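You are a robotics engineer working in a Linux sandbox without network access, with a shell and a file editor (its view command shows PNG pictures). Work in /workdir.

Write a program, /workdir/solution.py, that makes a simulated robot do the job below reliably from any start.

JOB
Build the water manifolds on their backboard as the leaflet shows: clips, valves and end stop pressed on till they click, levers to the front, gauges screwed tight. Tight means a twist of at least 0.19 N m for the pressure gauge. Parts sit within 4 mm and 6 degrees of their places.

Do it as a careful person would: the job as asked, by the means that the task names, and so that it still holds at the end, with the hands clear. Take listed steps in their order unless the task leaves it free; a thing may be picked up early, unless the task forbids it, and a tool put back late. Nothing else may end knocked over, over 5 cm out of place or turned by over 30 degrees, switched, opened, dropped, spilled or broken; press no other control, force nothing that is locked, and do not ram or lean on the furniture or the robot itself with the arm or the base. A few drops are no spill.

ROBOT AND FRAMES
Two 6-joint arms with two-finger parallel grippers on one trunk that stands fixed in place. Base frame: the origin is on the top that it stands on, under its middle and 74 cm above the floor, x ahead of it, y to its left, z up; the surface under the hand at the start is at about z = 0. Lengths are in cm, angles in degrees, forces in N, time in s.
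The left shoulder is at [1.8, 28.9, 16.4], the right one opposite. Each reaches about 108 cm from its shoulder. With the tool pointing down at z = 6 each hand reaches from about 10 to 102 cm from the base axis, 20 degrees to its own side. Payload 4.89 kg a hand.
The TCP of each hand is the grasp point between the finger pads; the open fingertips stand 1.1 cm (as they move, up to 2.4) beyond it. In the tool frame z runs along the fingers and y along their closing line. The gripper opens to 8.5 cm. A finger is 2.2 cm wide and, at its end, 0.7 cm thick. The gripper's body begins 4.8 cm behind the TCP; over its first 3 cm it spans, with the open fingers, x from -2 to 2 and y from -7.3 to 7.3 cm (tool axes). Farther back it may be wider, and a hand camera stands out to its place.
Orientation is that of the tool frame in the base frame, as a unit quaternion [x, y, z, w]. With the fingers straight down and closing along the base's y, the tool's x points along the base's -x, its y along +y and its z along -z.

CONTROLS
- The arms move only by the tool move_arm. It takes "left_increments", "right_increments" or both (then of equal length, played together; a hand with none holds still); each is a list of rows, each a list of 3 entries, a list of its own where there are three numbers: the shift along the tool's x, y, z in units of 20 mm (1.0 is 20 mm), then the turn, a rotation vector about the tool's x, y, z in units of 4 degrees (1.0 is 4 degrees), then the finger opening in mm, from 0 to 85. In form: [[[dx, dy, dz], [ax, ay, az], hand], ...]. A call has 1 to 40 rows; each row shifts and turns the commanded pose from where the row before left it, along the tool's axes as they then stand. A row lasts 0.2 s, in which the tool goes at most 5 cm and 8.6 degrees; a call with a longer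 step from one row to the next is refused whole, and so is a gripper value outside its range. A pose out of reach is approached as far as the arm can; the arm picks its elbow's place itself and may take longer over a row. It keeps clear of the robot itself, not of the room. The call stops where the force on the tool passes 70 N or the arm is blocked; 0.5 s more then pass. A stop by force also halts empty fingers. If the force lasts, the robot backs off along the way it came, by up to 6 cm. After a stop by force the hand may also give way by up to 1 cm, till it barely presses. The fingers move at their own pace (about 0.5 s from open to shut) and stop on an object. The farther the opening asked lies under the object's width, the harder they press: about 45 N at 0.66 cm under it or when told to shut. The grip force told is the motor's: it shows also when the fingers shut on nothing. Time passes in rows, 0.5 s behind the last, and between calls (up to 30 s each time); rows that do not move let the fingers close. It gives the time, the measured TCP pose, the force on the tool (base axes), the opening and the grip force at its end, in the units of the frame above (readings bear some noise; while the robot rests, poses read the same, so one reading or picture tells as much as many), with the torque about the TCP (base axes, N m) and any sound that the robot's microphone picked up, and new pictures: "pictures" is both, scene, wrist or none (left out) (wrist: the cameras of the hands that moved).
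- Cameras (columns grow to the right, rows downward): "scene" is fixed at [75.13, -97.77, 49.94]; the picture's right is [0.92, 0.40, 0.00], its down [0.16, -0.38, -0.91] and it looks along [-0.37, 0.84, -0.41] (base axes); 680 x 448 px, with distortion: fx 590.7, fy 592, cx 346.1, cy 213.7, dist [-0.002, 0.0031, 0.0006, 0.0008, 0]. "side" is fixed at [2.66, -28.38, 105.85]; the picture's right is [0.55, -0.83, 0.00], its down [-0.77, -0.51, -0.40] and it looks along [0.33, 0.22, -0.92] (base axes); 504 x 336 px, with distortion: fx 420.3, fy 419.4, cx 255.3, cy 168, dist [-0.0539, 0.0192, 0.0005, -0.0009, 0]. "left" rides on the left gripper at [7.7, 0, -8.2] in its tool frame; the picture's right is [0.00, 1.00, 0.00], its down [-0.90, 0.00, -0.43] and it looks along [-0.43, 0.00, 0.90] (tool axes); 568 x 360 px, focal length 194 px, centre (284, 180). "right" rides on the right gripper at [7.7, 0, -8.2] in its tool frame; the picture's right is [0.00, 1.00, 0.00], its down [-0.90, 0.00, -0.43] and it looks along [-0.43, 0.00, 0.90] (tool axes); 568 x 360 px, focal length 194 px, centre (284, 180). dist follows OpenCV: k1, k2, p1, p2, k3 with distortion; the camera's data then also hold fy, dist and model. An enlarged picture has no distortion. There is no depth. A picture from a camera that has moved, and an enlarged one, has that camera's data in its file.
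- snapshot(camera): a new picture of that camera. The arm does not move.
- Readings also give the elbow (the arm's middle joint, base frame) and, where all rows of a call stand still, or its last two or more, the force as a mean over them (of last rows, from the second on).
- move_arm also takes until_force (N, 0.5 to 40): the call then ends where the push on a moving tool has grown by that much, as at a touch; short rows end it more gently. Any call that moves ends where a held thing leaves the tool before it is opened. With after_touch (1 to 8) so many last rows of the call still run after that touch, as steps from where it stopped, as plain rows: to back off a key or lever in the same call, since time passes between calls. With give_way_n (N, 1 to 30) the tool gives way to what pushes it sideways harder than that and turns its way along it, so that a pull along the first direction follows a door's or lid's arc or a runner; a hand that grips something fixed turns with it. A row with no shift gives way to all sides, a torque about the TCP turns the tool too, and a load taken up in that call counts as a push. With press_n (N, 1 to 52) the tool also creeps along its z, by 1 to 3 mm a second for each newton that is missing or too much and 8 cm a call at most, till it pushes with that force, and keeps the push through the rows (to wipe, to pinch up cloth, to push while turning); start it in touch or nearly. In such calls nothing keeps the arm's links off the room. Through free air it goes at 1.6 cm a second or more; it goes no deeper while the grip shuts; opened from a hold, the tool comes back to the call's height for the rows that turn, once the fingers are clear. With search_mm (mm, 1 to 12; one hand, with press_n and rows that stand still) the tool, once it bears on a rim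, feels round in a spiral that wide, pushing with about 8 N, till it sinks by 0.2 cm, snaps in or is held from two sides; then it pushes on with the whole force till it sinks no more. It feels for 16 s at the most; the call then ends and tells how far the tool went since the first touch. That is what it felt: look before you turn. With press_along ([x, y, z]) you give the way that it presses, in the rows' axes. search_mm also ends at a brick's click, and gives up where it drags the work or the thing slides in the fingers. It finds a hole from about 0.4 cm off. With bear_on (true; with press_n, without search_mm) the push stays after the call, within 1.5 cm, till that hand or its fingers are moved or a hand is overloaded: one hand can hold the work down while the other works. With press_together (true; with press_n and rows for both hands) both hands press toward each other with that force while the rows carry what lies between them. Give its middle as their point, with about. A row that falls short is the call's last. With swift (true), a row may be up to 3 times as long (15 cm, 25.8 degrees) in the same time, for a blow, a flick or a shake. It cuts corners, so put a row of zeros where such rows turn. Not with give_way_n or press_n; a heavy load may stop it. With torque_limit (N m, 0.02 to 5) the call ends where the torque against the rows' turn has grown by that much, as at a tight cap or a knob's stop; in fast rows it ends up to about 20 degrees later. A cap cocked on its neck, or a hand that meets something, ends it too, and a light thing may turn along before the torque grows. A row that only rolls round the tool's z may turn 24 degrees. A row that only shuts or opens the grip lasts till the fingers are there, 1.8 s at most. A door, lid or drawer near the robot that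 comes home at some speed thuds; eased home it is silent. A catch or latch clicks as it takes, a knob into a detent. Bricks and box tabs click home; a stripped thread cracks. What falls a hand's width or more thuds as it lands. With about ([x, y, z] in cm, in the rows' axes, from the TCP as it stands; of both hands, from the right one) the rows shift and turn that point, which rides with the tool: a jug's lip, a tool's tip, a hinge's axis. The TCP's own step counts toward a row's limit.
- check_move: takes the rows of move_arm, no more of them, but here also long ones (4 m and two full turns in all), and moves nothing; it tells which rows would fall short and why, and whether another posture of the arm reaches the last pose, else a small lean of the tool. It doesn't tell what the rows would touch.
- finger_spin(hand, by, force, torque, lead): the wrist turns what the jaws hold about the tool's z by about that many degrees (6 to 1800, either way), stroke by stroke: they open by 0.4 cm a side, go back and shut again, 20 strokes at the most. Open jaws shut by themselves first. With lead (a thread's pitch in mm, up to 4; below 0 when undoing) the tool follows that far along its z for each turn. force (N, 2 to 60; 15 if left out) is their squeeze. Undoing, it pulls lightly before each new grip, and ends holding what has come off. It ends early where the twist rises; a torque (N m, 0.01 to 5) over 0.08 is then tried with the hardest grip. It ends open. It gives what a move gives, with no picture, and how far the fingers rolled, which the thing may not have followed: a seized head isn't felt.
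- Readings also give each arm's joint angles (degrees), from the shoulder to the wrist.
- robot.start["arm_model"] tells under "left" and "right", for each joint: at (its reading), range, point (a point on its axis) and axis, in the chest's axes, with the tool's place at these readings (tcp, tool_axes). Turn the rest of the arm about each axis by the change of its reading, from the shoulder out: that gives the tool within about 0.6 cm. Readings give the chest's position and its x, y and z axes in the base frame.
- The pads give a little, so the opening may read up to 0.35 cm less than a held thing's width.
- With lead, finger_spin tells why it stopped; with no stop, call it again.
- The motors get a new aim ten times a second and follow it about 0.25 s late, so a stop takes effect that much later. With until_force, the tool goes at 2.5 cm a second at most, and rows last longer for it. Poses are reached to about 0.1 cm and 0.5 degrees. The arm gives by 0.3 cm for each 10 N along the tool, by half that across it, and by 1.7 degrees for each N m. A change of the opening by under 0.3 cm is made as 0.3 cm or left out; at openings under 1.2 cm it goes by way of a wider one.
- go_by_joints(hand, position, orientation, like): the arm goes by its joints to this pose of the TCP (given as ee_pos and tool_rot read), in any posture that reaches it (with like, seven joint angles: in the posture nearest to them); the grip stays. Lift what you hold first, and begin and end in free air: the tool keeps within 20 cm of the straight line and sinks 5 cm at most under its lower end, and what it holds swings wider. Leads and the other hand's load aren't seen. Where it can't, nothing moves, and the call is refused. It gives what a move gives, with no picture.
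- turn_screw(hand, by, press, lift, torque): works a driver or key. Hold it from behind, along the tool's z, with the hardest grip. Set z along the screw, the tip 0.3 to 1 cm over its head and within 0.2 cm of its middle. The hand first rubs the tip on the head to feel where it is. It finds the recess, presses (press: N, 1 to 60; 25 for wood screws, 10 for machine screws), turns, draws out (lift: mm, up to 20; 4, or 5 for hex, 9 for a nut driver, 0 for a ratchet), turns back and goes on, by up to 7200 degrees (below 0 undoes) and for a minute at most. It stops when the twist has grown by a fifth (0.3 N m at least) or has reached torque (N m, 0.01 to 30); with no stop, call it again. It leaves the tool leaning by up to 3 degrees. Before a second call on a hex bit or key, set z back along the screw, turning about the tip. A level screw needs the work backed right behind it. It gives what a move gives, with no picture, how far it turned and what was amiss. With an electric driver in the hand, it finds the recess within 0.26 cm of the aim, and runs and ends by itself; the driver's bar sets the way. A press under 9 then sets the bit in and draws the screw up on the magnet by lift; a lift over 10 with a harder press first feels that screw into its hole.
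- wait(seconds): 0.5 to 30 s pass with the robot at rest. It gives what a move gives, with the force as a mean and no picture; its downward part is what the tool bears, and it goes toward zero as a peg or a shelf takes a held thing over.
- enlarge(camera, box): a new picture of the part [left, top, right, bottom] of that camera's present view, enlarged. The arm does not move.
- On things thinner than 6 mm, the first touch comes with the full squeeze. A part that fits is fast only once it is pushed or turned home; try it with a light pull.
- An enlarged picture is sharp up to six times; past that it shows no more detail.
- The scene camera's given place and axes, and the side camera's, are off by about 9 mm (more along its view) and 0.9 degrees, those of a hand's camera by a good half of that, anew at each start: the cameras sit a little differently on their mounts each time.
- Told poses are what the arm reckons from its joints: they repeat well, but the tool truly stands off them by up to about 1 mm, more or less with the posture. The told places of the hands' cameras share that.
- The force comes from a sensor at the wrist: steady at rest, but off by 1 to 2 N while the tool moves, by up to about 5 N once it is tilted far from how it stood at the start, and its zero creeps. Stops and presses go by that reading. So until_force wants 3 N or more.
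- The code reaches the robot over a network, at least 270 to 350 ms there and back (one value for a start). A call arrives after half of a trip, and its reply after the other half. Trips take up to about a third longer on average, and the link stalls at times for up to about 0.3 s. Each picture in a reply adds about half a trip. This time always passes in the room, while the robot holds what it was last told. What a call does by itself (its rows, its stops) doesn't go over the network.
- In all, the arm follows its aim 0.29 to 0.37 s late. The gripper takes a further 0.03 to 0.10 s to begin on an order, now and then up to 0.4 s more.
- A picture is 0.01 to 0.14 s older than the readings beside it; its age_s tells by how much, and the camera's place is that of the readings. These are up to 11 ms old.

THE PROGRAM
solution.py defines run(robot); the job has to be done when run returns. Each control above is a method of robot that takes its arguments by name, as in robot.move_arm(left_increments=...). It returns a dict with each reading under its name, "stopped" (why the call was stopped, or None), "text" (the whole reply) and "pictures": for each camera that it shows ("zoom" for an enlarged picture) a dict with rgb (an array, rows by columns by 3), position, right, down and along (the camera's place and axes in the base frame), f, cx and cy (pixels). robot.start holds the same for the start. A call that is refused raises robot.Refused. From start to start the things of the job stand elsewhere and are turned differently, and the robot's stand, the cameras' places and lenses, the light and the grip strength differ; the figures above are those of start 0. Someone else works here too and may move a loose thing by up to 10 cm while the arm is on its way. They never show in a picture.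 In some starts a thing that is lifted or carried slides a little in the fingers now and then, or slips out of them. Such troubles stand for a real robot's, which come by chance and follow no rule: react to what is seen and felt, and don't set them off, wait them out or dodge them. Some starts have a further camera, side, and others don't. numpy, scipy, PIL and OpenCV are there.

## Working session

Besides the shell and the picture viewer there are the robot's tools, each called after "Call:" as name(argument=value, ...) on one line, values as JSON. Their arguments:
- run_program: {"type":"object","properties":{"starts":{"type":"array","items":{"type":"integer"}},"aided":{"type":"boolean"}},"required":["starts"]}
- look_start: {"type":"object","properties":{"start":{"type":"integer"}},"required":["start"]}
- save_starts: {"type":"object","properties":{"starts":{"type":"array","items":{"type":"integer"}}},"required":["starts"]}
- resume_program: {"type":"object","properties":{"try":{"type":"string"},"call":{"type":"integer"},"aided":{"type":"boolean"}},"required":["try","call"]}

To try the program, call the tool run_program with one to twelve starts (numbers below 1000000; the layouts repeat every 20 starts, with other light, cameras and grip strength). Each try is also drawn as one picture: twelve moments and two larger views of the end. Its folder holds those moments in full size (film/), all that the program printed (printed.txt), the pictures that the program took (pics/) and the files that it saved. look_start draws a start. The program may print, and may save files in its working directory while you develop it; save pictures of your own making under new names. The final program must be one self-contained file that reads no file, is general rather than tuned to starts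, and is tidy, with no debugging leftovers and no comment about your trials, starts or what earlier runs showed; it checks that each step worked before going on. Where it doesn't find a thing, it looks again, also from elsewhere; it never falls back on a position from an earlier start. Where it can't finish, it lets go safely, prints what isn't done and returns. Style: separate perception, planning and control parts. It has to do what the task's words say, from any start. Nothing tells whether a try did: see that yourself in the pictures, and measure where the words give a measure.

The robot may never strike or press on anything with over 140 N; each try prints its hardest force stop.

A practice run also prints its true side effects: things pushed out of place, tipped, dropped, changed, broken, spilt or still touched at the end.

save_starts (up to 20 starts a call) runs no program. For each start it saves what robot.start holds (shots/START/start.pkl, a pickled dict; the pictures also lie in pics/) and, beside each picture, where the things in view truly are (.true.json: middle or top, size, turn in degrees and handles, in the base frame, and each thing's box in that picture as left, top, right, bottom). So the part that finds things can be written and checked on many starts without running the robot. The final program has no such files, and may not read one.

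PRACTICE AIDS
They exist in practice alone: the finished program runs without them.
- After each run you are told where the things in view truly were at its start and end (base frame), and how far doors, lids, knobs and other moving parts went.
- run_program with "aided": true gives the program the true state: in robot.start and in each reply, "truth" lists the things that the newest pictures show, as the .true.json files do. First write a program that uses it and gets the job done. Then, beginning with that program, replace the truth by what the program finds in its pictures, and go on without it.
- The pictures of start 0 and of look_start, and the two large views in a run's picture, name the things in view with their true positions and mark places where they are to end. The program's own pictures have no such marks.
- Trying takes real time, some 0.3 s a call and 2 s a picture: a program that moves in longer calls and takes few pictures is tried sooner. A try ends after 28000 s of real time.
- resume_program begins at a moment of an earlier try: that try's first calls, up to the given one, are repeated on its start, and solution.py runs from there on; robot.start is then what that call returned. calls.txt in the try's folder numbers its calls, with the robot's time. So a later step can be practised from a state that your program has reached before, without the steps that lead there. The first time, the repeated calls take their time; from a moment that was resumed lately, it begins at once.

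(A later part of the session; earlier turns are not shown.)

```bash
cd /workdir; mkdir -p dev v; cat > dev/mont.py <<'E'
import sys,cv2,numpy as np
def mont(files,cols,out,scale=1.0,labels=True):
    ims=[]
    for f in files:
        im=cv2.imread(f) if isinstance(f,str) else f
        if im is None: im=np.zeros((10,10,3),np.uint8)
        if scale!=1: im=cv2.resize(im,None,fx=scale,fy=scale,interpolation=cv2.INTER_AREA if scale<1 else cv2.INTER_CUBIC)
        if labels and isinstance(f,str): cv2.putText(im,'/'.join(f.split('/')[-3:]),(3,12),0,0.4,(0,255,255),1)
        ims.append(im)
    h=max(i.shape[0] for i in ims);w=max(i.shape[1] for i in ims)
    rows=(len(ims)+cols-1)//cols
    M=np.zeros((rows*h,cols*w,3),np.uint8)
    for k,i in enumerate(ims):
        M[k//cols*h:k//cols*h+i.shape[0],k%cols*w:k%cols*w+i.shape[1]]=i
    cv2.imwrite(out,M)
if __name__=='__main__':
    mont(sys.argv[4:],int(sys.argv[2]),sys.argv[1],float(sys.argv[3]))
E
python3 dev/mont.py v/a.png 3 1 shots/{0,1,2,3,4,5,6,7,8}/pics/000_scene.png
python3 dev/mont.py v/b.png 3 1 shots/{9,10,11,12,13,14,15,16,17,18,19}/pics/000_scene.png
python3 - <<'E'
import json,glob,pickle
for s in range(20):
    T={}
    for c in ['scene','side','left','right']:
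        try: d=json.load(open(f'shots/{s}/pics/000_{c}.true.json'))
        except: print('no',c);continue
        for t in d['things']: T[(t['name'],tuple(t['centre']))]=t
    st=pickle.load(open(f'shots/{s}/start.pkl','rb'))
    print('---',s,st['left_ee_pos'],st['right_ee_pos'],st['pictures']['scene']['position'],st['pictures']['side']['position'],st['chest position'])
    for k,t in sorted(T.items()): print('   ',t['name'],t['centre'],t['size'],t['yaw'],t['tilt'],t['foot_top_z'])
E
```

```text
--- 0 [44.89, 15.34, 33.3] [50.43, -24.57, 36.13] [ 75.13 -97.77  49.94] [  2.66 -28.38 105.85] [-0.0, 0.01, 16.39]
    ball valve [14.1, 11.2, 6.0] [2.5, 3.4, 8.4] -24.0 0 [1.8, 10.2]
    ball valve [18.9, 22.2, 6.0] [2.5, 3.4, 8.4] -24.0 0 [1.8, 10.2]
    ball valve [19.6, 8.8, 6.0] [2.5, 3.4, 8.4] -24.0 0 [1.8, 10.2]
    ball valve [22.0, 14.3, 6.0] [2.5, 3.4, 8.4] -24.0 0 [1.8, 10.2]
    ball valve [24.4, 19.8, 6.0] [2.5, 3.4, 8.4] -24.0 0 [1.8, 10.2]
    cold manifold [17.7, -24.8, 2.8] [35.0, 3.4, 5.5] -41.0 0 [0.0, 5.5]
    end stop [16.7, 17.1, 3.3] [2.5, 2.5, 3.0] -24.0 0 [1.8, 4.8]
    hot manifold [28.6, -19.3, 2.8] [35.0, 3.4, 5.5] -53.0 0 [0.0, 5.5]
    manifold leaflet [56.1, 2.2, 13.3] [42.0, 19.3, 26.5] -47.0 0 [0.0, 26.5]
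    pressure gauge [52.0, -44.4, 2.1] [4.2, 4.2, 4.2] -71.0 0 [0.0, 4.2]
    pressure gauge [74.7, -37.7, 2.1] [4.2, 4.2, 4.2] -164.0 0 [0.0, 4.2]
    saddle clip [49.2, -29.8, 1.1] [2.0, 14.8, 2.2] -53.0 0 [0.0, 2.2]
    saddle clip [67.3, -24.0, 1.1] [2.0, 14.8, 2.2] -29.0 0 [0.0, 2.2]
    valve block [19.4, 15.9, 1.4] [12.5, 18.0, 2.8] -24.0 0 [0.0, 2.8]
--- 1 [47.11, 5.6, 33.82] [61.13, -45.91, 28.84] [  75.6  -101.44   39.13] [ 27.83 -46.12 108.64] [0.01, -0.0, 16.41]
    ball valve [7.5, 7.3, 6.0] [2.5, 3.4, 8.4] -43.0 0 [1.8, 10.2]
    ball valve [11.9, 3.2, 6.0] [2.5, 3.4, 8.4] -43.0 0 [1.8, 10.2]
    ball valve [15.7, 16.1, 6.0] [2.5, 3.4, 8.4] -43.0 0 [1.8, 10.2]
    ball valve [16.0, 7.6, 6.0] [2.5, 3.4, 8.4] -43.0 0 [1.8, 10.2]
    ball valve [20.1, 12.0, 6.0] [2.5, 3.4, 8.4] -43.0 0 [1.8, 10.2]
    cold manifold [18.1, -25.5, 2.8] [35.0, 3.4, 5.5] -50.0 0 [0.0, 5.5]
    end stop [10.2, 13.1, 3.3] [2.5, 2.5, 3.0] 53.0 0 [1.8, 4.8]
    hot manifold [29.9, -19.7, 2.8] [35.0, 3.4, 5.5] -53.0 0 [0.0, 5.5]
    manifold leaflet [57.1, 1.7, 13.3] [42.0, 19.3, 26.5] -41.0 0 [0.0, 26.5]
    pressure gauge [61.3, -49.9, 2.1] [4.2, 4.2, 4.2] -179.0 0 [0.0, 4.2]
    pressure gauge [77.6, -26.8, 2.1] [4.2, 4.2, 4.2] -48.0 0 [0.0, 4.2]
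    saddle clip [55.3, -32.1, 1.1] [2.0, 14.8, 2.2] -50.0 0 [0.0, 2.2]
    saddle clip [63.7, -35.9, 1.1] [2.0, 14.8, 2.2] -52.0 0 [0.0, 2.2]
--- 2 [42.17, 50.49, 31.05] [47.47, -1.52, 30.09] [50.02 99.68 44.21] [ 32.06   0.7  107.61] [0.02, 0.0, 16.4]
    ball valve [47.5, 44.7, 2.9] [2.5, 3.4, 8.4] 173.0 90 [1.2, 4.6]
    ball valve [51.6, 39.2, 6.0] [2.5, 3.4, 8.4] -164.0 0 [1.8, 10.2]
    ball valve [53.3, 33.5, 6.0] [2.5, 3.4, 8.4] -164.0 0 [1.8, 10.2]
    ball valve [55.7, 46.7, 6.0] [2.5, 3.4, 8.4] -164.0 0 [1.8, 10.2]
    ball valve [59.1, 35.1, 6.0] [2.5, 3.4, 8.4] -164.0 0 [1.8, 10.2]
    cold manifold [20.6, 26.5, 2.8] [35.0, 3.4, 5.5] -146.0 0 [0.0, 5.5]
    end stop [57.5, 40.5, 3.3] [2.5, 2.5, 3.0] -164.0 0 [1.8, 4.8]
    hot manifold [28.7, 19.8, 2.8] [35.0, 3.4, 5.5] -133.0 0 [0.0, 5.5]
    manifold leaflet [56.6, 2.2, 13.3] [42.0, 19.3, 26.5] -134.0 0 [0.0, 26.5]
    pressure gauge [-0.8, -10.9, 2.1] [4.2, 4.2, 4.2] -168.0 0 [0.0, 4.2]
    pressure gauge [6.2, -14.9, 2.1] [4.2, 4.2, 4.2] -135.0 0 [0.0, 4.2]
    saddle clip [20.4, -8.8, 1.1] [2.0, 14.8, 2.2] -126.0 0 [0.0, 2.2]
    saddle clip [26.4, -7.0, 1.1] [2.0, 14.8, 2.2] -138.0 0 [0.0, 2.2]
    valve block [54.6, 39.6, 1.4] [12.5, 18.0, 2.8] -164.0 0 [0.0, 2.8]
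--- 3 [60.5, 53.27, 30.04] [38.87, -1.56, 37.16] [ -5.51 -79.77  56.05] [  1.71 -10.98 114.  ] [-0.01, 0.01, 16.39]
    ball valve [29.2, 37.7, 6.0] [2.5, 3.4, 8.4] -60.0 0 [1.8, 10.2]
    ball valve [32.1, 32.5, 6.0] [2.5, 3.4, 8.4] -60.0 0 [1.8, 10.2]
    ball valve [35.0, 37.7, 2.9] [2.5, 3.4, 8.4] 103.0 90 [1.2, 4.6]
    ball valve [39.6, 43.6, 6.0] [2.5, 3.4, 8.4] -60.0 0 [1.8, 10.2]
    ball valve [42.6, 38.4, 6.0] [2.5, 3.4, 8.4] -60.0 0 [1.8, 10.2]
    cold manifold [16.1, 13.3, 2.8] [35.0, 3.4, 5.5] -96.0 0 [0.0, 5.5]
    end stop [34.8, 40.9, 3.3] [2.5, 2.5, 3.0] -60.0 0 [1.8, 4.8]
    hot manifold [27.5, -0.9, 2.8] [35.0, 3.4, 5.5] -83.0 0 [0.0, 5.5]
    manifold leaflet [60.1, -4.1, 13.3] [42.0, 19.3, 26.5] -98.0 0 [0.0, 26.5]
    pressure gauge [24.1, -31.3, 2.1] [4.2, 4.2, 4.2] -75.0 0 [0.0, 4.2]
    pressure gauge [31.0, -38.7, 2.1] [4.2, 4.2, 4.2] -58.0 0 [0.0, 4.2]
    saddle clip [33.4, -22.7, 1.1] [2.0, 14.8, 2.2] -88.0 0 [0.0, 2.2]
    saddle clip [37.0, -30.4, 1.1] [2.0, 14.8, 2.2] -105.0 0 [0.0, 2.2]
    valve block [36.3, 38.3, 1.4] [12.5, 18.0, 2.8] -60.0 0 [0.0, 2.8]
--- 4 [45.91, 12.24, 33.56] [49.95, -25.51, 34.99] [  59.87 -136.5    51.86] [  2.3  -18.19 101.34] [-0.01, 0.0, 16.39]
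    ball valve [10.9, 11.8, 6.0] [2.5, 3.4, 8.4] -51.0 0 [1.8, 10.2]
    ball valve [14.8, 7.1, 6.0] [2.5, 3.4, 8.4] -51.0 0 [1.8, 10.2]
    ball valve [19.4, 10.9, 6.0] [2.5, 3.4, 8.4] -51.0 0 [1.8, 10.2]
    ball valve [20.2, 19.4, 6.0] [2.5, 3.4, 8.4] -51.0 0 [1.8, 10.2]
    ball valve [24.0, 14.8, 6.0] [2.5, 3.4, 8.4] -51.0 0 [1.8, 10.2]
    cold manifold [17.2, -17.0, 2.8] [35.0, 3.4, 5.5] -45.0 0 [0.0, 5.5]
    end stop [15.9, 15.9, 3.3] [2.5, 2.5, 3.0] -51.0 0 [1.8, 4.8]
    hot manifold [29.2, -16.4, 2.8] [35.0, 3.4, 5.5] -45.0 0 [0.0, 5.5]
    manifold leaflet [54.0, 2.2, 13.3] [42.0, 19.3, 26.5] -49.0 0 [0.0, 26.5]
    pressure gauge [48.5, -43.4, 2.1] [4.2, 4.2, 4.2] -15.0 0 [0.0, 4.2]
    pressure gauge [64.0, -48.1, 2.1] [4.2, 4.2, 4.2] 33.0 0 [0.0, 4.2]
    saddle clip [45.4, -34.0, 1.1] [2.0, 14.8, 2.2] -70.0 0 [0.0, 2.2]
    saddle clip [59.0, -34.3, 1.1] [2.0, 14.8, 2.2] -63.0 0 [0.0, 2.2]
    valve block [17.8, 13.5, 1.4] [12.5, 18.0, 2.8] -51.0 0 [0.0, 2.8]
--- 5 [45.75, 12.56, 35.3] [48.45, -28.24, 33.68] [  90.01 -127.3    38.05] [ -5.8  -18.93 103.56] [-0.02, 0.0, 16.4]
    ball valve [8.1, 16.4, 6.0] [2.5, 3.4, 8.4] -73.0 0 [1.8, 10.2]
    ball valve [9.8, 10.6, 6.0] [2.5, 3.4, 8.4] -73.0 0 [1.8, 10.2]
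    ball valve [15.5, 12.4, 6.0] [2.5, 3.4, 8.4] -73.0 0 [1.8, 10.2]
    ball valve [19.6, 19.8, 6.0] [2.5, 3.4, 8.4] -73.0 0 [1.8, 10.2]
    ball valve [21.3, 14.1, 6.0] [2.5, 3.4, 8.4] -73.0 0 [1.8, 10.2]
    cold manifold [15.3, -21.2, 2.8] [35.0, 3.4, 5.5] -39.0 0 [0.0, 5.5]
    end stop [14.3, 18.2, 3.3] [2.5, 2.5, 3.0] -73.0 0 [1.8, 4.8]
    hot manifold [23.8, -17.4, 2.8] [35.0, 3.4, 5.5] -47.0 0 [0.0, 5.5]
    manifold leaflet [52.9, 6.7, 13.3] [42.0, 19.3, 26.5] -43.0 0 [0.0, 26.5]
    pressure gauge [50.8, -43.4, 2.1] [4.2, 4.2, 4.2] -39.0 0 [0.0, 4.2]
    pressure gauge [71.0, -28.7, 2.1] [4.2, 4.2, 4.2] -54.0 0 [0.0, 4.2]
    saddle clip [50.5, -32.3, 1.1] [2.0, 14.8, 2.2] -19.0 0 [0.0, 2.2]
    saddle clip [63.7, -37.0, 1.1] [2.0, 14.8, 2.2] -17.0 0 [0.0, 2.2]
--- 6 [47.48, 0.99, 27.1] [47.82, -36.05, 33.52] [  55.15 -102.03   37.15] [  5.46 -24.59 104.22] [-0.01, 0.0, 16.4]
    ball valve [8.3, 8.7, 6.0] [2.5, 3.4, 8.4] -69.0 0 [1.8, 10.2]
    ball valve [10.5, 3.1, 6.0] [2.5, 3.4, 8.4] -69.0 0 [1.8, 10.2]
    ball valve [16.1, 5.3, 6.0] [2.5, 3.4, 8.4] -69.0 0 [1.8, 10.2]
    ball valve [19.5, 13.0, 6.0] [2.5, 3.4, 8.4] -69.0 0 [1.8, 10.2]
    ball valve [21.6, 7.4, 6.0] [2.5, 3.4, 8.4] -69.0 0 [1.8, 10.2]
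    cold manifold [23.7, -31.2, 2.8] [35.0, 3.4, 5.5] -37.0 0 [0.0, 5.5]
    end stop [14.3, 11.0, 3.3] [2.5, 2.5, 3.0] -69.0 0 [1.8, 4.8]
    hot manifold [32.8, -20.5, 2.8] [35.0, 3.4, 5.5] -45.0 0 [0.0, 5.5]
    manifold leaflet [55.6, 0.1, 13.3] [42.0, 19.3, 26.5] -49.0 0 [0.0, 26.5]
    pressure gauge [44.4, -43.4, 2.1] [4.2, 4.2, 4.2] -32.0 0 [0.0, 4.2]
    pressure gauge [68.8, -27.9, 2.1] [4.2, 4.2, 4.2] -53.0 0 [0.0, 4.2]
    saddle clip [52.5, -33.9, 1.1] [2.0, 14.8, 2.2] -50.0 0 [0.0, 2.2]
    saddle clip [58.3, -41.4, 1.1] [2.0, 14.8, 2.2] -55.0 0 [0.0, 2.2]
    valve block [15.4, 8.2, 1.4] [12.5, 18.0, 2.8] -69.0 0 [0.0, 2.8]
--- 7 [52.16, 44.48, 31.49] [55.9, -5.38, 28.34] [ 2.71 88.22 54.52] [ 10.28  30.05 108.18] [-0.01, 0.01, 16.41]
    ball valve [24.7, 34.8, 6.0] [2.5, 3.4, 8.4] -98.0 0 [1.8, 10.2]
    ball valve [25.5, 40.8, 6.0] [2.5, 3.4, 8.4] -98.0 0 [1.8, 10.2]
    ball valve [30.6, 34.0, 6.0] [2.5, 3.4, 8.4] -98.0 0 [1.8, 10.2]
    ball valve [36.5, 33.2, 6.0] [2.5, 3.4, 8.4] -98.0 0 [1.8, 10.2]
    ball valve [37.4, 39.1, 6.0] [2.5, 3.4, 8.4] -98.0 0 [1.8, 10.2]
    cold manifold [14.3, 4.9, 2.8] [35.0, 3.4, 5.5] -83.0 0 [0.0, 5.5]
    end stop [31.9, 39.9, 3.3] [2.5, 2.5, 3.0] -98.0 0 [1.8, 4.8]
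    hot manifold [26.8, 4.6, 2.8] [35.0, 3.4, 5.5] -86.0 0 [0.0, 5.5]
    manifold leaflet [61.4, 0.5, 13.3] [42.0, 19.3, 26.5] -94.0 0 [0.0, 26.5]
    pressure gauge [24.7, -27.1, 2.1] [4.2, 4.2, 4.2] -80.0 0 [0.0, 4.2]
    pressure gauge [55.1, -30.6, 2.1] [4.2, 4.2, 4.2] -80.0 0 [0.0, 4.2]
    saddle clip [29.5, -16.9, 1.1] [2.0, 14.8, 2.2] -84.0 0 [0.0, 2.2]
    saddle clip [36.2, -30.4, 1.1] [2.0, 14.8, 2.2] -108.0 0 [0.0, 2.2]
    valve block [31.5, 36.9, 1.4] [12.5, 18.0, 2.8] -98.0 0 [0.0, 2.8]
--- 8 [46.78, 8.07, 36.56] [48.4, -40.97, 32.31] [ 80.05 -95.58  42.53] [  0.27 -29.76 106.42] [-0.01, 0.01, 16.4]
    ball valve [8.6, 10.0, 6.0] [2.5, 3.4, 8.4] -41.0 0 [1.8, 10.2]
    ball valve [13.1, 6.1, 6.0] [2.5, 3.4, 8.4] -41.0 0 [1.8, 10.2]
    ball valve [16.0, 16.8, 2.9] [2.5, 3.4, 8.4] 54.0 90 [1.2, 4.6]
    ball valve [17.1, 10.6, 6.0] [2.5, 3.4, 8.4] -41.0 0 [1.8, 10.2]
    ball valve [21.0, 15.1, 6.0] [2.5, 3.4, 8.4] -41.0 0 [1.8, 10.2]
    cold manifold [15.0, -20.9, 2.8] [35.0, 3.4, 5.5] 140.0 0 [0.0, 5.5]
    end stop [12.9, 14.9, 3.3] [2.5, 2.5, 3.0] -41.0 0 [1.8, 4.8]
    hot manifold [29.8, -20.2, 2.8] [35.0, 3.4, 5.5] -48.0 0 [0.0, 5.5]
    manifold leaflet [62.0, -4.3, 13.3] [42.0, 19.3, 26.5] -41.0 0 [0.0, 26.5]
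    pressure gauge [51.3, -43.9, 2.1] [4.2, 4.2, 4.2] -29.0 0 [0.0, 4.2]
    pressure gauge [74.0, -32.0, 2.1] [4.2, 4.2, 4.2] -25.0 0 [0.0, 4.2]
    saddle clip [52.1, -32.8, 1.1] [2.0, 14.8, 2.2] -50.0 0 [0.0, 2.2]
    saddle clip [59.1, -34.2, 1.1] [2.0, 14.8, 2.2] -31.0 0 [0.0, 2.2]
--- 9 [45.3, 46.27, 27.83] [47.45, 0.94, 27.2] [33.41 98.28 37.19] [  5.9   15.03 110.82] [-0.01, -0.0, 16.39]
    ball valve [32.7, 43.3, 6.0] [2.5, 3.4, 8.4] -85.0 0 [1.8, 10.2]
    ball valve [33.3, 37.3, 6.0] [2.5, 3.4, 8.4] -85.0 0 [1.8, 10.2]
    ball valve [39.2, 37.9, 6.0] [2.5, 3.4, 8.4] -85.0 0 [1.8, 10.2]
    ball valve [44.7, 44.4, 6.0] [2.5, 3.4, 8.4] -85.0 0 [1.8, 10.2]
    ball valve [45.2, 38.4, 6.0] [2.5, 3.4, 8.4] -85.0 0 [1.8, 10.2]
    cold manifold [19.1, -1.7, 2.8] [35.0, 3.4, 5.5] -100.0 0 [0.0, 5.5]
    end stop [39.2, 43.9, 3.3] [2.5, 2.5, 3.0] -85.0 0 [1.8, 4.8]
    hot manifold [27.5, 11.2, 2.8] [35.0, 3.4, 5.5] -90.0 0 [0.0, 5.5]
    manifold leaflet [62.2, -2.0, 13.3] [42.0, 19.3, 26.5] -92.0 0 [0.0, 26.5]
    pressure gauge [20.9, -26.0, 2.1] [4.2, 4.2, 4.2] 83.0 0 [0.0, 4.2]
    pressure gauge [51.5, -31.9, 2.1] [4.2, 4.2, 4.2] -166.0 0 [0.0, 4.2]
    saddle clip [34.5, -30.2, 1.1] [2.0, 14.8, 2.2] -82.0 0 [0.0, 2.2]
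    saddle clip [38.5, -18.6, 1.1] [2.0, 14.8, 2.2] -120.0 0 [0.0, 2.2]
    valve block [39.4, 40.9, 1.4] [12.5, 18.0, 2.8] -85.0 0 [0.0, 2.8]
--- 10 [47.67, 46.53, 28.74] [56.09, 1.16, 30.56] [  5.16 -76.19  50.58] [  9.88  22.65 105.88] [0.02, -0.01, 16.42]
    ball valve [39.3, 40.5, 6.0] [2.5, 3.4, 8.4] -75.0 0 [1.8, 10.2]
    ball valve [40.8, 34.7, 6.0] [2.5, 3.4, 8.4] -75.0 0 [1.8, 10.2]
    ball valve [46.6, 36.2, 6.0] [2.5, 3.4, 8.4] -75.0 0 [1.8, 10.2]
    ball valve [50.9, 43.5, 6.0] [2.5, 3.4, 8.4] -75.0 0 [1.8, 10.2]
    ball valve [52.4, 37.7, 6.0] [2.5, 3.4, 8.4] -75.0 0 [1.8, 10.2]
    cold manifold [16.4, -1.1, 2.8] [35.0, 3.4, 5.5] -109.0 0 [0.0, 5.5]
    end stop [45.5, 42.1, 3.3] [2.5, 2.5, 3.0] -75.0 0 [1.8, 4.8]
    hot manifold [28.6, 14.6, 2.8] [35.0, 3.4, 5.5] -92.0 0 [0.0, 5.5]
    manifold leaflet [63.0, 7.2, 13.3] [42.0, 19.3, 26.5] -89.0 0 [0.0, 26.5]
    pressure gauge [22.0, -31.9, 2.1] [4.2, 4.2, 4.2] -100.0 0 [0.0, 4.2]
    pressure gauge [29.3, -33.9, 2.1] [4.2, 4.2, 4.2] -143.0 0 [0.0, 4.2]
    saddle clip [39.4, -16.6, 1.1] [2.0, 14.8, 2.2] -100.0 0 [0.0, 2.2]
    saddle clip [48.0, -26.4, 1.1] [2.0, 14.8, 2.2] -97.0 0 [0.0, 2.2]
    valve block [46.3, 39.2, 1.4] [12.5, 18.0, 2.8] -75.0 0 [0.0, 2.8]
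--- 11 [41.15, 86.7, 24.63] [38.8, 1.91, 35.72] [ -6.3  -78.27  48.13] [ 64.89  26.04 123.5 ] [-0.01, -0.01, 16.41]
    ball valve [25.0, 38.5, 6.0] [2.5, 3.4, 8.4] -61.0 0 [1.8, 10.2]
    ball valve [27.8, 33.2, 6.0] [2.5, 3.4, 8.4] -61.0 0 [1.8, 10.2]
    ball valve [33.1, 36.1, 6.0] [2.5, 3.4, 8.4] -61.0 0 [1.8, 10.2]
    ball valve [35.5, 44.3, 6.0] [2.5, 3.4, 8.4] -61.0 0 [1.8, 10.2]
    ball valve [38.4, 39.0, 6.0] [2.5, 3.4, 8.4] -61.0 0 [1.8, 10.2]
    cold manifold [15.0, 7.4, 2.8] [35.0, 3.4, 5.5] -86.0 0 [0.0, 5.5]
    end stop [30.6, 41.6, 3.3] [2.5, 2.5, 3.0] -61.0 0 [1.8, 4.8]
    hot manifold [25.7, 2.5, 2.8] [35.0, 3.4, 5.5] -95.0 0 [0.0, 5.5]
    manifold leaflet [62.2, 9.3, 13.3] [42.0, 19.3, 26.5] -92.0 0 [0.0, 26.5]
    pressure gauge [24.1, -37.4, 2.1] [4.2, 4.2, 4.2] -57.0 0 [0.0, 4.2]
    pressure gauge [49.0, -33.8, 2.1] [4.2, 4.2, 4.2] -115.0 0 [0.0, 4.2]
    saddle clip [44.3, -18.7, 1.1] [2.0, 14.8, 2.2] -92.0 0 [0.0, 2.2]
    saddle clip [45.8, -25.2, 1.1] [2.0, 14.8, 2.2] -81.0 0 [0.0, 2.2]
    wire guard [40.5, 111.5, 3.4] [21.2, 22.1, 7.0] -90.0 0 [-0.1, 6.9]
--- 12 [57.79, 48.11, 28.48] [55.39, -8.96, 31.14] [  2.23 -78.99  49.52] [  1.95 -11.78 109.11] [0.0, -0.0, 16.4]
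    ball valve [25.8, 36.9, 6.0] [2.5, 3.4, 8.4] -106.0 0 [1.8, 10.2]
    ball valve [27.4, 42.6, 6.0] [2.5, 3.4, 8.4] -106.0 0 [1.8, 10.2]
    ball valve [31.5, 35.2, 6.0] [2.5, 3.4, 8.4] -106.0 0 [1.8, 10.2]
    ball valve [39.0, 39.3, 6.0] [2.5, 3.4, 8.4] -106.0 0 [1.8, 10.2]
    ball valve [42.2, 29.3, 1.1] [2.5, 3.4, 8.4] -43.0 90 [-0.6, 2.8]
    cold manifold [15.1, 3.7, 2.8] [35.0, 3.4, 5.5] -78.0 0 [0.0, 5.5]
    end stop [33.6, 40.8, 3.3] [2.5, 2.5, 3.0] -106.0 0 [1.8, 4.8]
    hot manifold [25.9, 4.3, 2.8] [35.0, 3.4, 5.5] -90.0 0 [0.0, 5.5]
    manifold leaflet [62.4, 1.6, 13.3] [42.0, 19.3, 26.5] -89.0 0 [0.0, 26.5]
    pressure gauge [25.4, -28.2, 2.1] [4.2, 4.2, 4.2] -104.0 0 [0.0, 4.2]
    pressure gauge [54.0, -30.9, 2.1] [4.2, 4.2, 4.2] -107.0 0 [0.0, 4.2]
    saddle clip [37.2, -18.5, 1.1] [2.0, 14.8, 2.2] -68.0 0 [0.0, 2.2]
    saddle clip [41.4, -28.4, 1.1] [2.0, 14.8, 2.2] -105.0 0 [0.0, 2.2]
    valve block [32.8, 37.9, 1.4] [12.5, 18.0, 2.8] -106.0 0 [0.0, 2.8]
--- 13 [36.42, 13.53, 27.11] [56.49, -28.8, 34.7] [  32.31 -106.26   46.9 ] [  0.9  -17.32 105.42] [-0.01, 0.0, 16.4]
    ball valve [11.9, 12.1, 6.0] [2.5, 3.4, 8.4] -27.0 0 [1.8, 10.2]
    ball valve [17.3, 9.4, 6.0] [2.5, 3.4, 8.4] -27.0 0 [1.8, 10.2]
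    ball valve [17.3, 22.9, 6.0] [2.5, 3.4, 8.4] -27.0 0 [1.8, 10.2]
    ball valve [20.0, 14.8, 6.0] [2.5, 3.4, 8.4] -27.0 0 [1.8, 10.2]
    ball valve [22.6, 20.2, 6.0] [2.5, 3.4, 8.4] -27.0 0 [1.8, 10.2]
    cold manifold [21.0, -23.4, 2.8] [35.0, 3.4, 5.5] -41.0 0 [0.0, 5.5]
    end stop [14.8, 17.9, 3.3] [2.5, 2.5, 3.0] -27.0 0 [1.8, 4.8]
    hot manifold [26.3, -18.3, 2.8] [35.0, 3.4, 5.5] -41.0 0 [0.0, 5.5]
    manifold leaflet [55.0, 3.7, 13.3] [42.0, 19.3, 26.5] -43.0 0 [0.0, 26.5]
    pressure gauge [56.7, -48.4, 2.1] [4.2, 4.2, 4.2] -10.0 0 [0.0, 4.2]
    pressure gauge [68.0, -36.2, 2.1] [4.2, 4.2, 4.2] -79.0 0 [0.0, 4.2]
    saddle clip [49.0, -36.4, 1.1] [2.0, 14.8, 2.2] -60.0 0 [0.0, 2.2]
    saddle clip [61.8, -33.7, 1.1] [2.0, 14.8, 2.2] -49.0 0 [0.0, 2.2]
    valve block [17.5, 16.5, 1.4] [12.5, 18.0, 2.8] -27.0 0 [0.0, 2.8]
--- 14 [45.38, 14.07, 34.06] [54.5, -27.95, 31.74] [  65.78 -131.97   62.34] [-4.0000e-02 -2.5700e+01  1.0249e+02] [0.0, 0.01, 16.4]
    ball valve [6.0, 9.7, 6.0] [2.5, 3.4, 8.4] -45.0 0 [1.8, 10.2]
    ball valve [12.3, 3.6, 3.0] [2.5, 3.4, 8.4] -44.0 91 [1.7, 4.4]
    ball valve [14.5, 9.7, 6.0] [2.5, 3.4, 8.4] -45.0 0 [1.8, 10.2]
    ball valve [14.6, 18.2, 6.0] [2.5, 3.4, 8.4] -45.0 0 [1.8, 10.2]
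    ball valve [18.8, 13.9, 6.0] [2.5, 3.4, 8.4] -45.0 0 [1.8, 10.2]
    cold manifold [18.5, -26.3, 2.8] [35.0, 3.4, 5.5] -46.0 0 [0.0, 5.5]
    end stop [10.6, 14.3, 3.3] [2.5, 2.5, 3.0] -45.0 0 [1.8, 4.8]
    hot manifold [30.6, -18.2, 2.8] [35.0, 3.4, 5.5] -44.0 0 [0.0, 5.5]
    manifold leaflet [54.8, 0.0, 13.3] [42.0, 19.3, 26.5] -43.0 0 [0.0, 26.5]
    pressure gauge [60.1, -44.3, 2.1] [4.2, 4.2, 4.2] 160.0 0 [0.0, 4.2]
    pressure gauge [71.8, -37.6, 2.1] [4.2, 4.2, 4.2] -56.0 0 [0.0, 4.2]
    saddle clip [44.2, -36.8, 1.1] [2.0, 14.8, 2.2] -57.0 0 [0.0, 2.2]
    saddle clip [61.2, -29.7, 1.1] [2.0, 14.8, 2.2] -34.0 0 [0.0, 2.2]
--- 15 [54.93, 44.1, 35.81] [47.47, -0.93, 28.58] [ 5.22 92.61 42.28] [  2.51  17.44 109.53] [-0.01, -0.01, 16.39]
    ball valve [38.1, 39.5, 6.0] [2.5, 3.4, 8.4] -69.0 0 [1.8, 10.2]
    ball valve [40.3, 33.9, 6.0] [2.5, 3.4, 8.4] -69.0 0 [1.8, 10.2]
    ball valve [45.9, 36.0, 6.0] [2.5, 3.4, 8.4] -69.0 0 [1.8, 10.2]
    ball valve [49.3, 43.8, 6.0] [2.5, 3.4, 8.4] -69.0 0 [1.8, 10.2]
    ball valve [51.5, 38.1, 6.0] [2.5, 3.4, 8.4] -69.0 0 [1.8, 10.2]
    cold manifold [15.0, 6.3, 2.8] [35.0, 3.4, 5.5] 102.0 0 [0.0, 5.5]
    end stop [44.1, 41.8, 3.3] [2.5, 2.5, 3.0] -69.0 0 [1.8, 4.8]
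    hot manifold [27.1, 2.0, 2.8] [35.0, 3.4, 5.5] -92.0 0 [0.0, 5.5]
    manifold leaflet [60.1, -6.6, 13.3] [42.0, 19.3, 26.5] -96.0 0 [0.0, 26.5]
    pressure gauge [23.9, -29.8, 2.1] [4.2, 4.2, 4.2] -106.0 0 [0.0, 4.2]
    pressure gauge [41.0, -35.8, 2.1] [4.2, 4.2, 4.2] -118.0 0 [0.0, 4.2]
    saddle clip [33.3, -24.0, 1.1] [2.0, 14.8, 2.2] -91.0 0 [0.0, 2.2]
    saddle clip [36.4, -19.8, 1.1] [2.0, 14.8, 2.2] -90.0 0 [0.0, 2.2]
    valve block [45.2, 39.0, 1.4] [12.5, 18.0, 2.8] -69.0 0 [0.0, 2.8]
--- 16 [45.34, 13.98, 28.46] [62.09, -34.89, 31.89] [ 63.63 -95.6   40.48] [ 17.66 -34.16 102.59] [-0.0, 0.01, 16.38]
    ball valve [8.6, 10.0, 6.0] [2.5, 3.4, 8.4] -51.0 0 [1.8, 10.2]
    ball valve [12.4, 5.4, 6.0] [2.5, 3.4, 8.4] -51.0 0 [1.8, 10.2]
    ball valve [17.0, 9.2, 6.0] [2.5, 3.4, 8.4] -51.0 0 [1.8, 10.2]
    ball valve [17.9, 17.6, 6.0] [2.5, 3.4, 8.4] -51.0 0 [1.8, 10.2]
    ball valve [21.7, 13.0, 6.0] [2.5, 3.4, 8.4] -51.0 0 [1.8, 10.2]
    cold manifold [12.6, -19.7, 2.8] [35.0, 3.4, 5.5] -23.0 0 [0.0, 5.5]
    end stop [13.6, 14.1, 3.3] [2.5, 2.5, 3.0] -51.0 0 [1.8, 4.8]
    hot manifold [29.9, -18.6, 2.8] [35.0, 3.4, 5.5] -49.0 0 [0.0, 5.5]
    manifold leaflet [53.1, 4.3, 13.3] [42.0, 19.3, 26.5] -39.0 0 [0.0, 26.5]
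    pressure gauge [55.0, -48.2, 2.1] [4.2, 4.2, 4.2] -65.0 0 [0.0, 4.2]
    pressure gauge [69.7, -20.7, 2.1] [4.2, 4.2, 4.2] -53.0 0 [0.0, 4.2]
    saddle clip [50.7, -30.3, 1.1] [2.0, 14.8, 2.2] 135.0 0 [0.0, 2.2]
    saddle clip [61.5, -29.3, 1.1] [2.0, 14.8, 2.2] -68.0 0 [0.0, 2.2]
    valve block [15.5, 11.8, 1.4] [12.5, 18.0, 2.8] -51.0 0 [0.0, 2.8]
--- 17 [51.88, 51.04, 33.45] [47.36, -3.71, 30.12] [ 49.49 -87.16  37.9 ] [ -2.41   2.31 111.12] [-0.01, -0.01, 16.4]
    ball valve [40.5, 37.4, 6.0] [2.5, 3.4, 8.4] -55.0 0 [1.8, 10.2]
    ball valve [43.4, 29.9, 3.0] [2.5, 3.4, 8.4] -110.0 90 [1.7, 4.3]
    ball valve [48.9, 35.9, 6.0] [2.5, 3.4, 8.4] -55.0 0 [1.8, 10.2]
    ball valve [51.0, 41.5, 3.0] [2.5, 3.4, 8.4] 112.0 90 [1.4, 4.5]
    ball valve [53.8, 39.3, 6.0] [2.5, 3.4, 8.4] -55.0 0 [1.8, 10.2]
    cold manifold [16.5, 8.4, 2.8] [35.0, 3.4, 5.5] -86.0 0 [0.0, 5.5]
    end stop [45.8, 41.1, 3.3] [2.5, 2.5, 3.0] -55.0 0 [1.8, 4.8]
    hot manifold [26.7, 6.4, 2.8] [35.0, 3.4, 5.5] -93.0 0 [0.0, 5.5]
    manifold leaflet [60.2, -2.6, 13.3] [42.0, 19.3, 26.5] -98.0 0 [0.0, 26.5]
    pressure gauge [24.1, -34.9, 2.1] [4.2, 4.2, 4.2] -110.0 0 [0.0, 4.2]
    pressure gauge [47.2, -37.4, 2.1] [4.2, 4.2, 4.2] -110.0 0 [0.0, 4.2]
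    saddle clip [27.6, -19.2, 1.1] [2.0, 14.8, 2.2] -107.0 0 [0.0, 2.2]
    saddle clip [37.7, -28.8, 1.1] [2.0, 14.8, 2.2] -106.0 0 [0.0, 2.2]
    valve block [47.5, 38.6, 1.4] [12.5, 18.0, 2.8] -55.0 0 [0.0, 2.8]
--- 18 [47.11, 6.07, 36.98] [58.42, -48.27, 37.1] [-56.65   9.31  34.53] [-11.51 -20.73 141.24] [0.01, 0.0, 16.41]
    ball valve [5.8, 8.4, 6.0] [2.5, 3.4, 8.4] -34.0 0 [1.8, 10.2]
    ball valve [10.7, 5.0, 6.0] [2.5, 3.4, 8.4] -34.0 0 [1.8, 10.2]
    ball valve [12.5, 18.3, 6.0] [2.5, 3.4, 8.4] -34.0 0 [1.8, 10.2]
    ball valve [14.1, 9.9, 6.0] [2.5, 3.4, 8.4] -34.0 0 [1.8, 10.2]
    ball valve [17.5, 14.9, 6.0] [2.5, 3.4, 8.4] -34.0 0 [1.8, 10.2]
    cold manifold [26.0, -30.3, 2.8] [35.0, 3.4, 5.5] -44.0 0 [0.0, 5.5]
    end stop [9.4, 13.7, 3.3] [2.5, 2.5, 3.0] -34.0 0 [1.8, 4.8]
    hot manifold [24.4, -14.6, 2.8] [35.0, 3.4, 5.5] -53.0 0 [0.0, 5.5]
    manifold leaflet [61.6, -5.0, 13.3] [42.0, 19.3, 26.5] -53.0 0 [0.0, 26.5]
    pressure gauge [62.0, -42.2, 2.1] [4.2, 4.2, 4.2] -34.0 0 [0.0, 4.2]
    pressure gauge [72.8, -34.1, 2.1] [4.2, 4.2, 4.2] -83.0 0 [0.0, 4.2]
    saddle clip [54.7, -30.0, 1.1] [2.0, 14.8, 2.2] -48.0 0 [0.0, 2.2]
    saddle clip [55.9, -36.2, 1.1] [2.0, 14.8, 2.2] -54.0 0 [0.0, 2.2]
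--- 19 [46.74, 8.32, 34.53] [50.2, -25.06, 35.61] [  54.42 -102.87   48.78] [ 48.76 -20.28 146.13] [0.01, -0.01, 16.4]
    ball valve [12.2, 10.7, 6.0] [2.5, 3.4, 8.4] -26.0 0 [1.8, 10.2]
    ball valve [17.5, 21.5, 6.0] [2.5, 3.4, 8.4] -26.0 0 [1.8, 10.2]
    ball valve [19.8, 5.9, 3.0] [2.5, 3.4, 8.4] -21.0 91 [1.7, 4.3]
    ball valve [20.3, 13.4, 6.0] [2.5, 3.4, 8.4] -26.0 0 [1.8, 10.2]
    ball valve [22.9, 18.8, 6.0] [2.5, 3.4, 8.4] -26.0 0 [1.8, 10.2]
    cold manifold [18.6, -24.0, 2.8] [35.0, 3.4, 5.5] -48.0 0 [0.0, 5.5]
    end stop [15.1, 16.5, 3.3] [2.5, 2.5, 3.0] -26.0 0 [1.8, 4.8]
    hot manifold [21.6, -12.1, 2.8] [35.0, 3.4, 5.5] -52.0 0 [0.0, 5.5]
    manifold leaflet [55.4, 3.6, 13.3] [42.0, 19.3, 26.5] -45.0 0 [0.0, 26.5]
    pressure gauge [49.0, -45.6, 2.1] [4.2, 4.2, 4.2] -76.0 0 [0.0, 4.2]
    pressure gauge [73.0, -30.5, 2.1] [4.2, 4.2, 4.2] -63.0 0 [0.0, 4.2]
    saddle clip [56.1, -26.0, 1.1] [2.0, 14.8, 2.2] -36.0 0 [0.0, 2.2]
    saddle clip [59.6, -34.2, 1.1] [2.0, 14.8, 2.2] -54.0 0 [0.0, 2.2]
    valve block [17.8, 15.2, 1.4] [12.5, 18.0, 2.8] -26.0 0 [0.0, 2.8]
```

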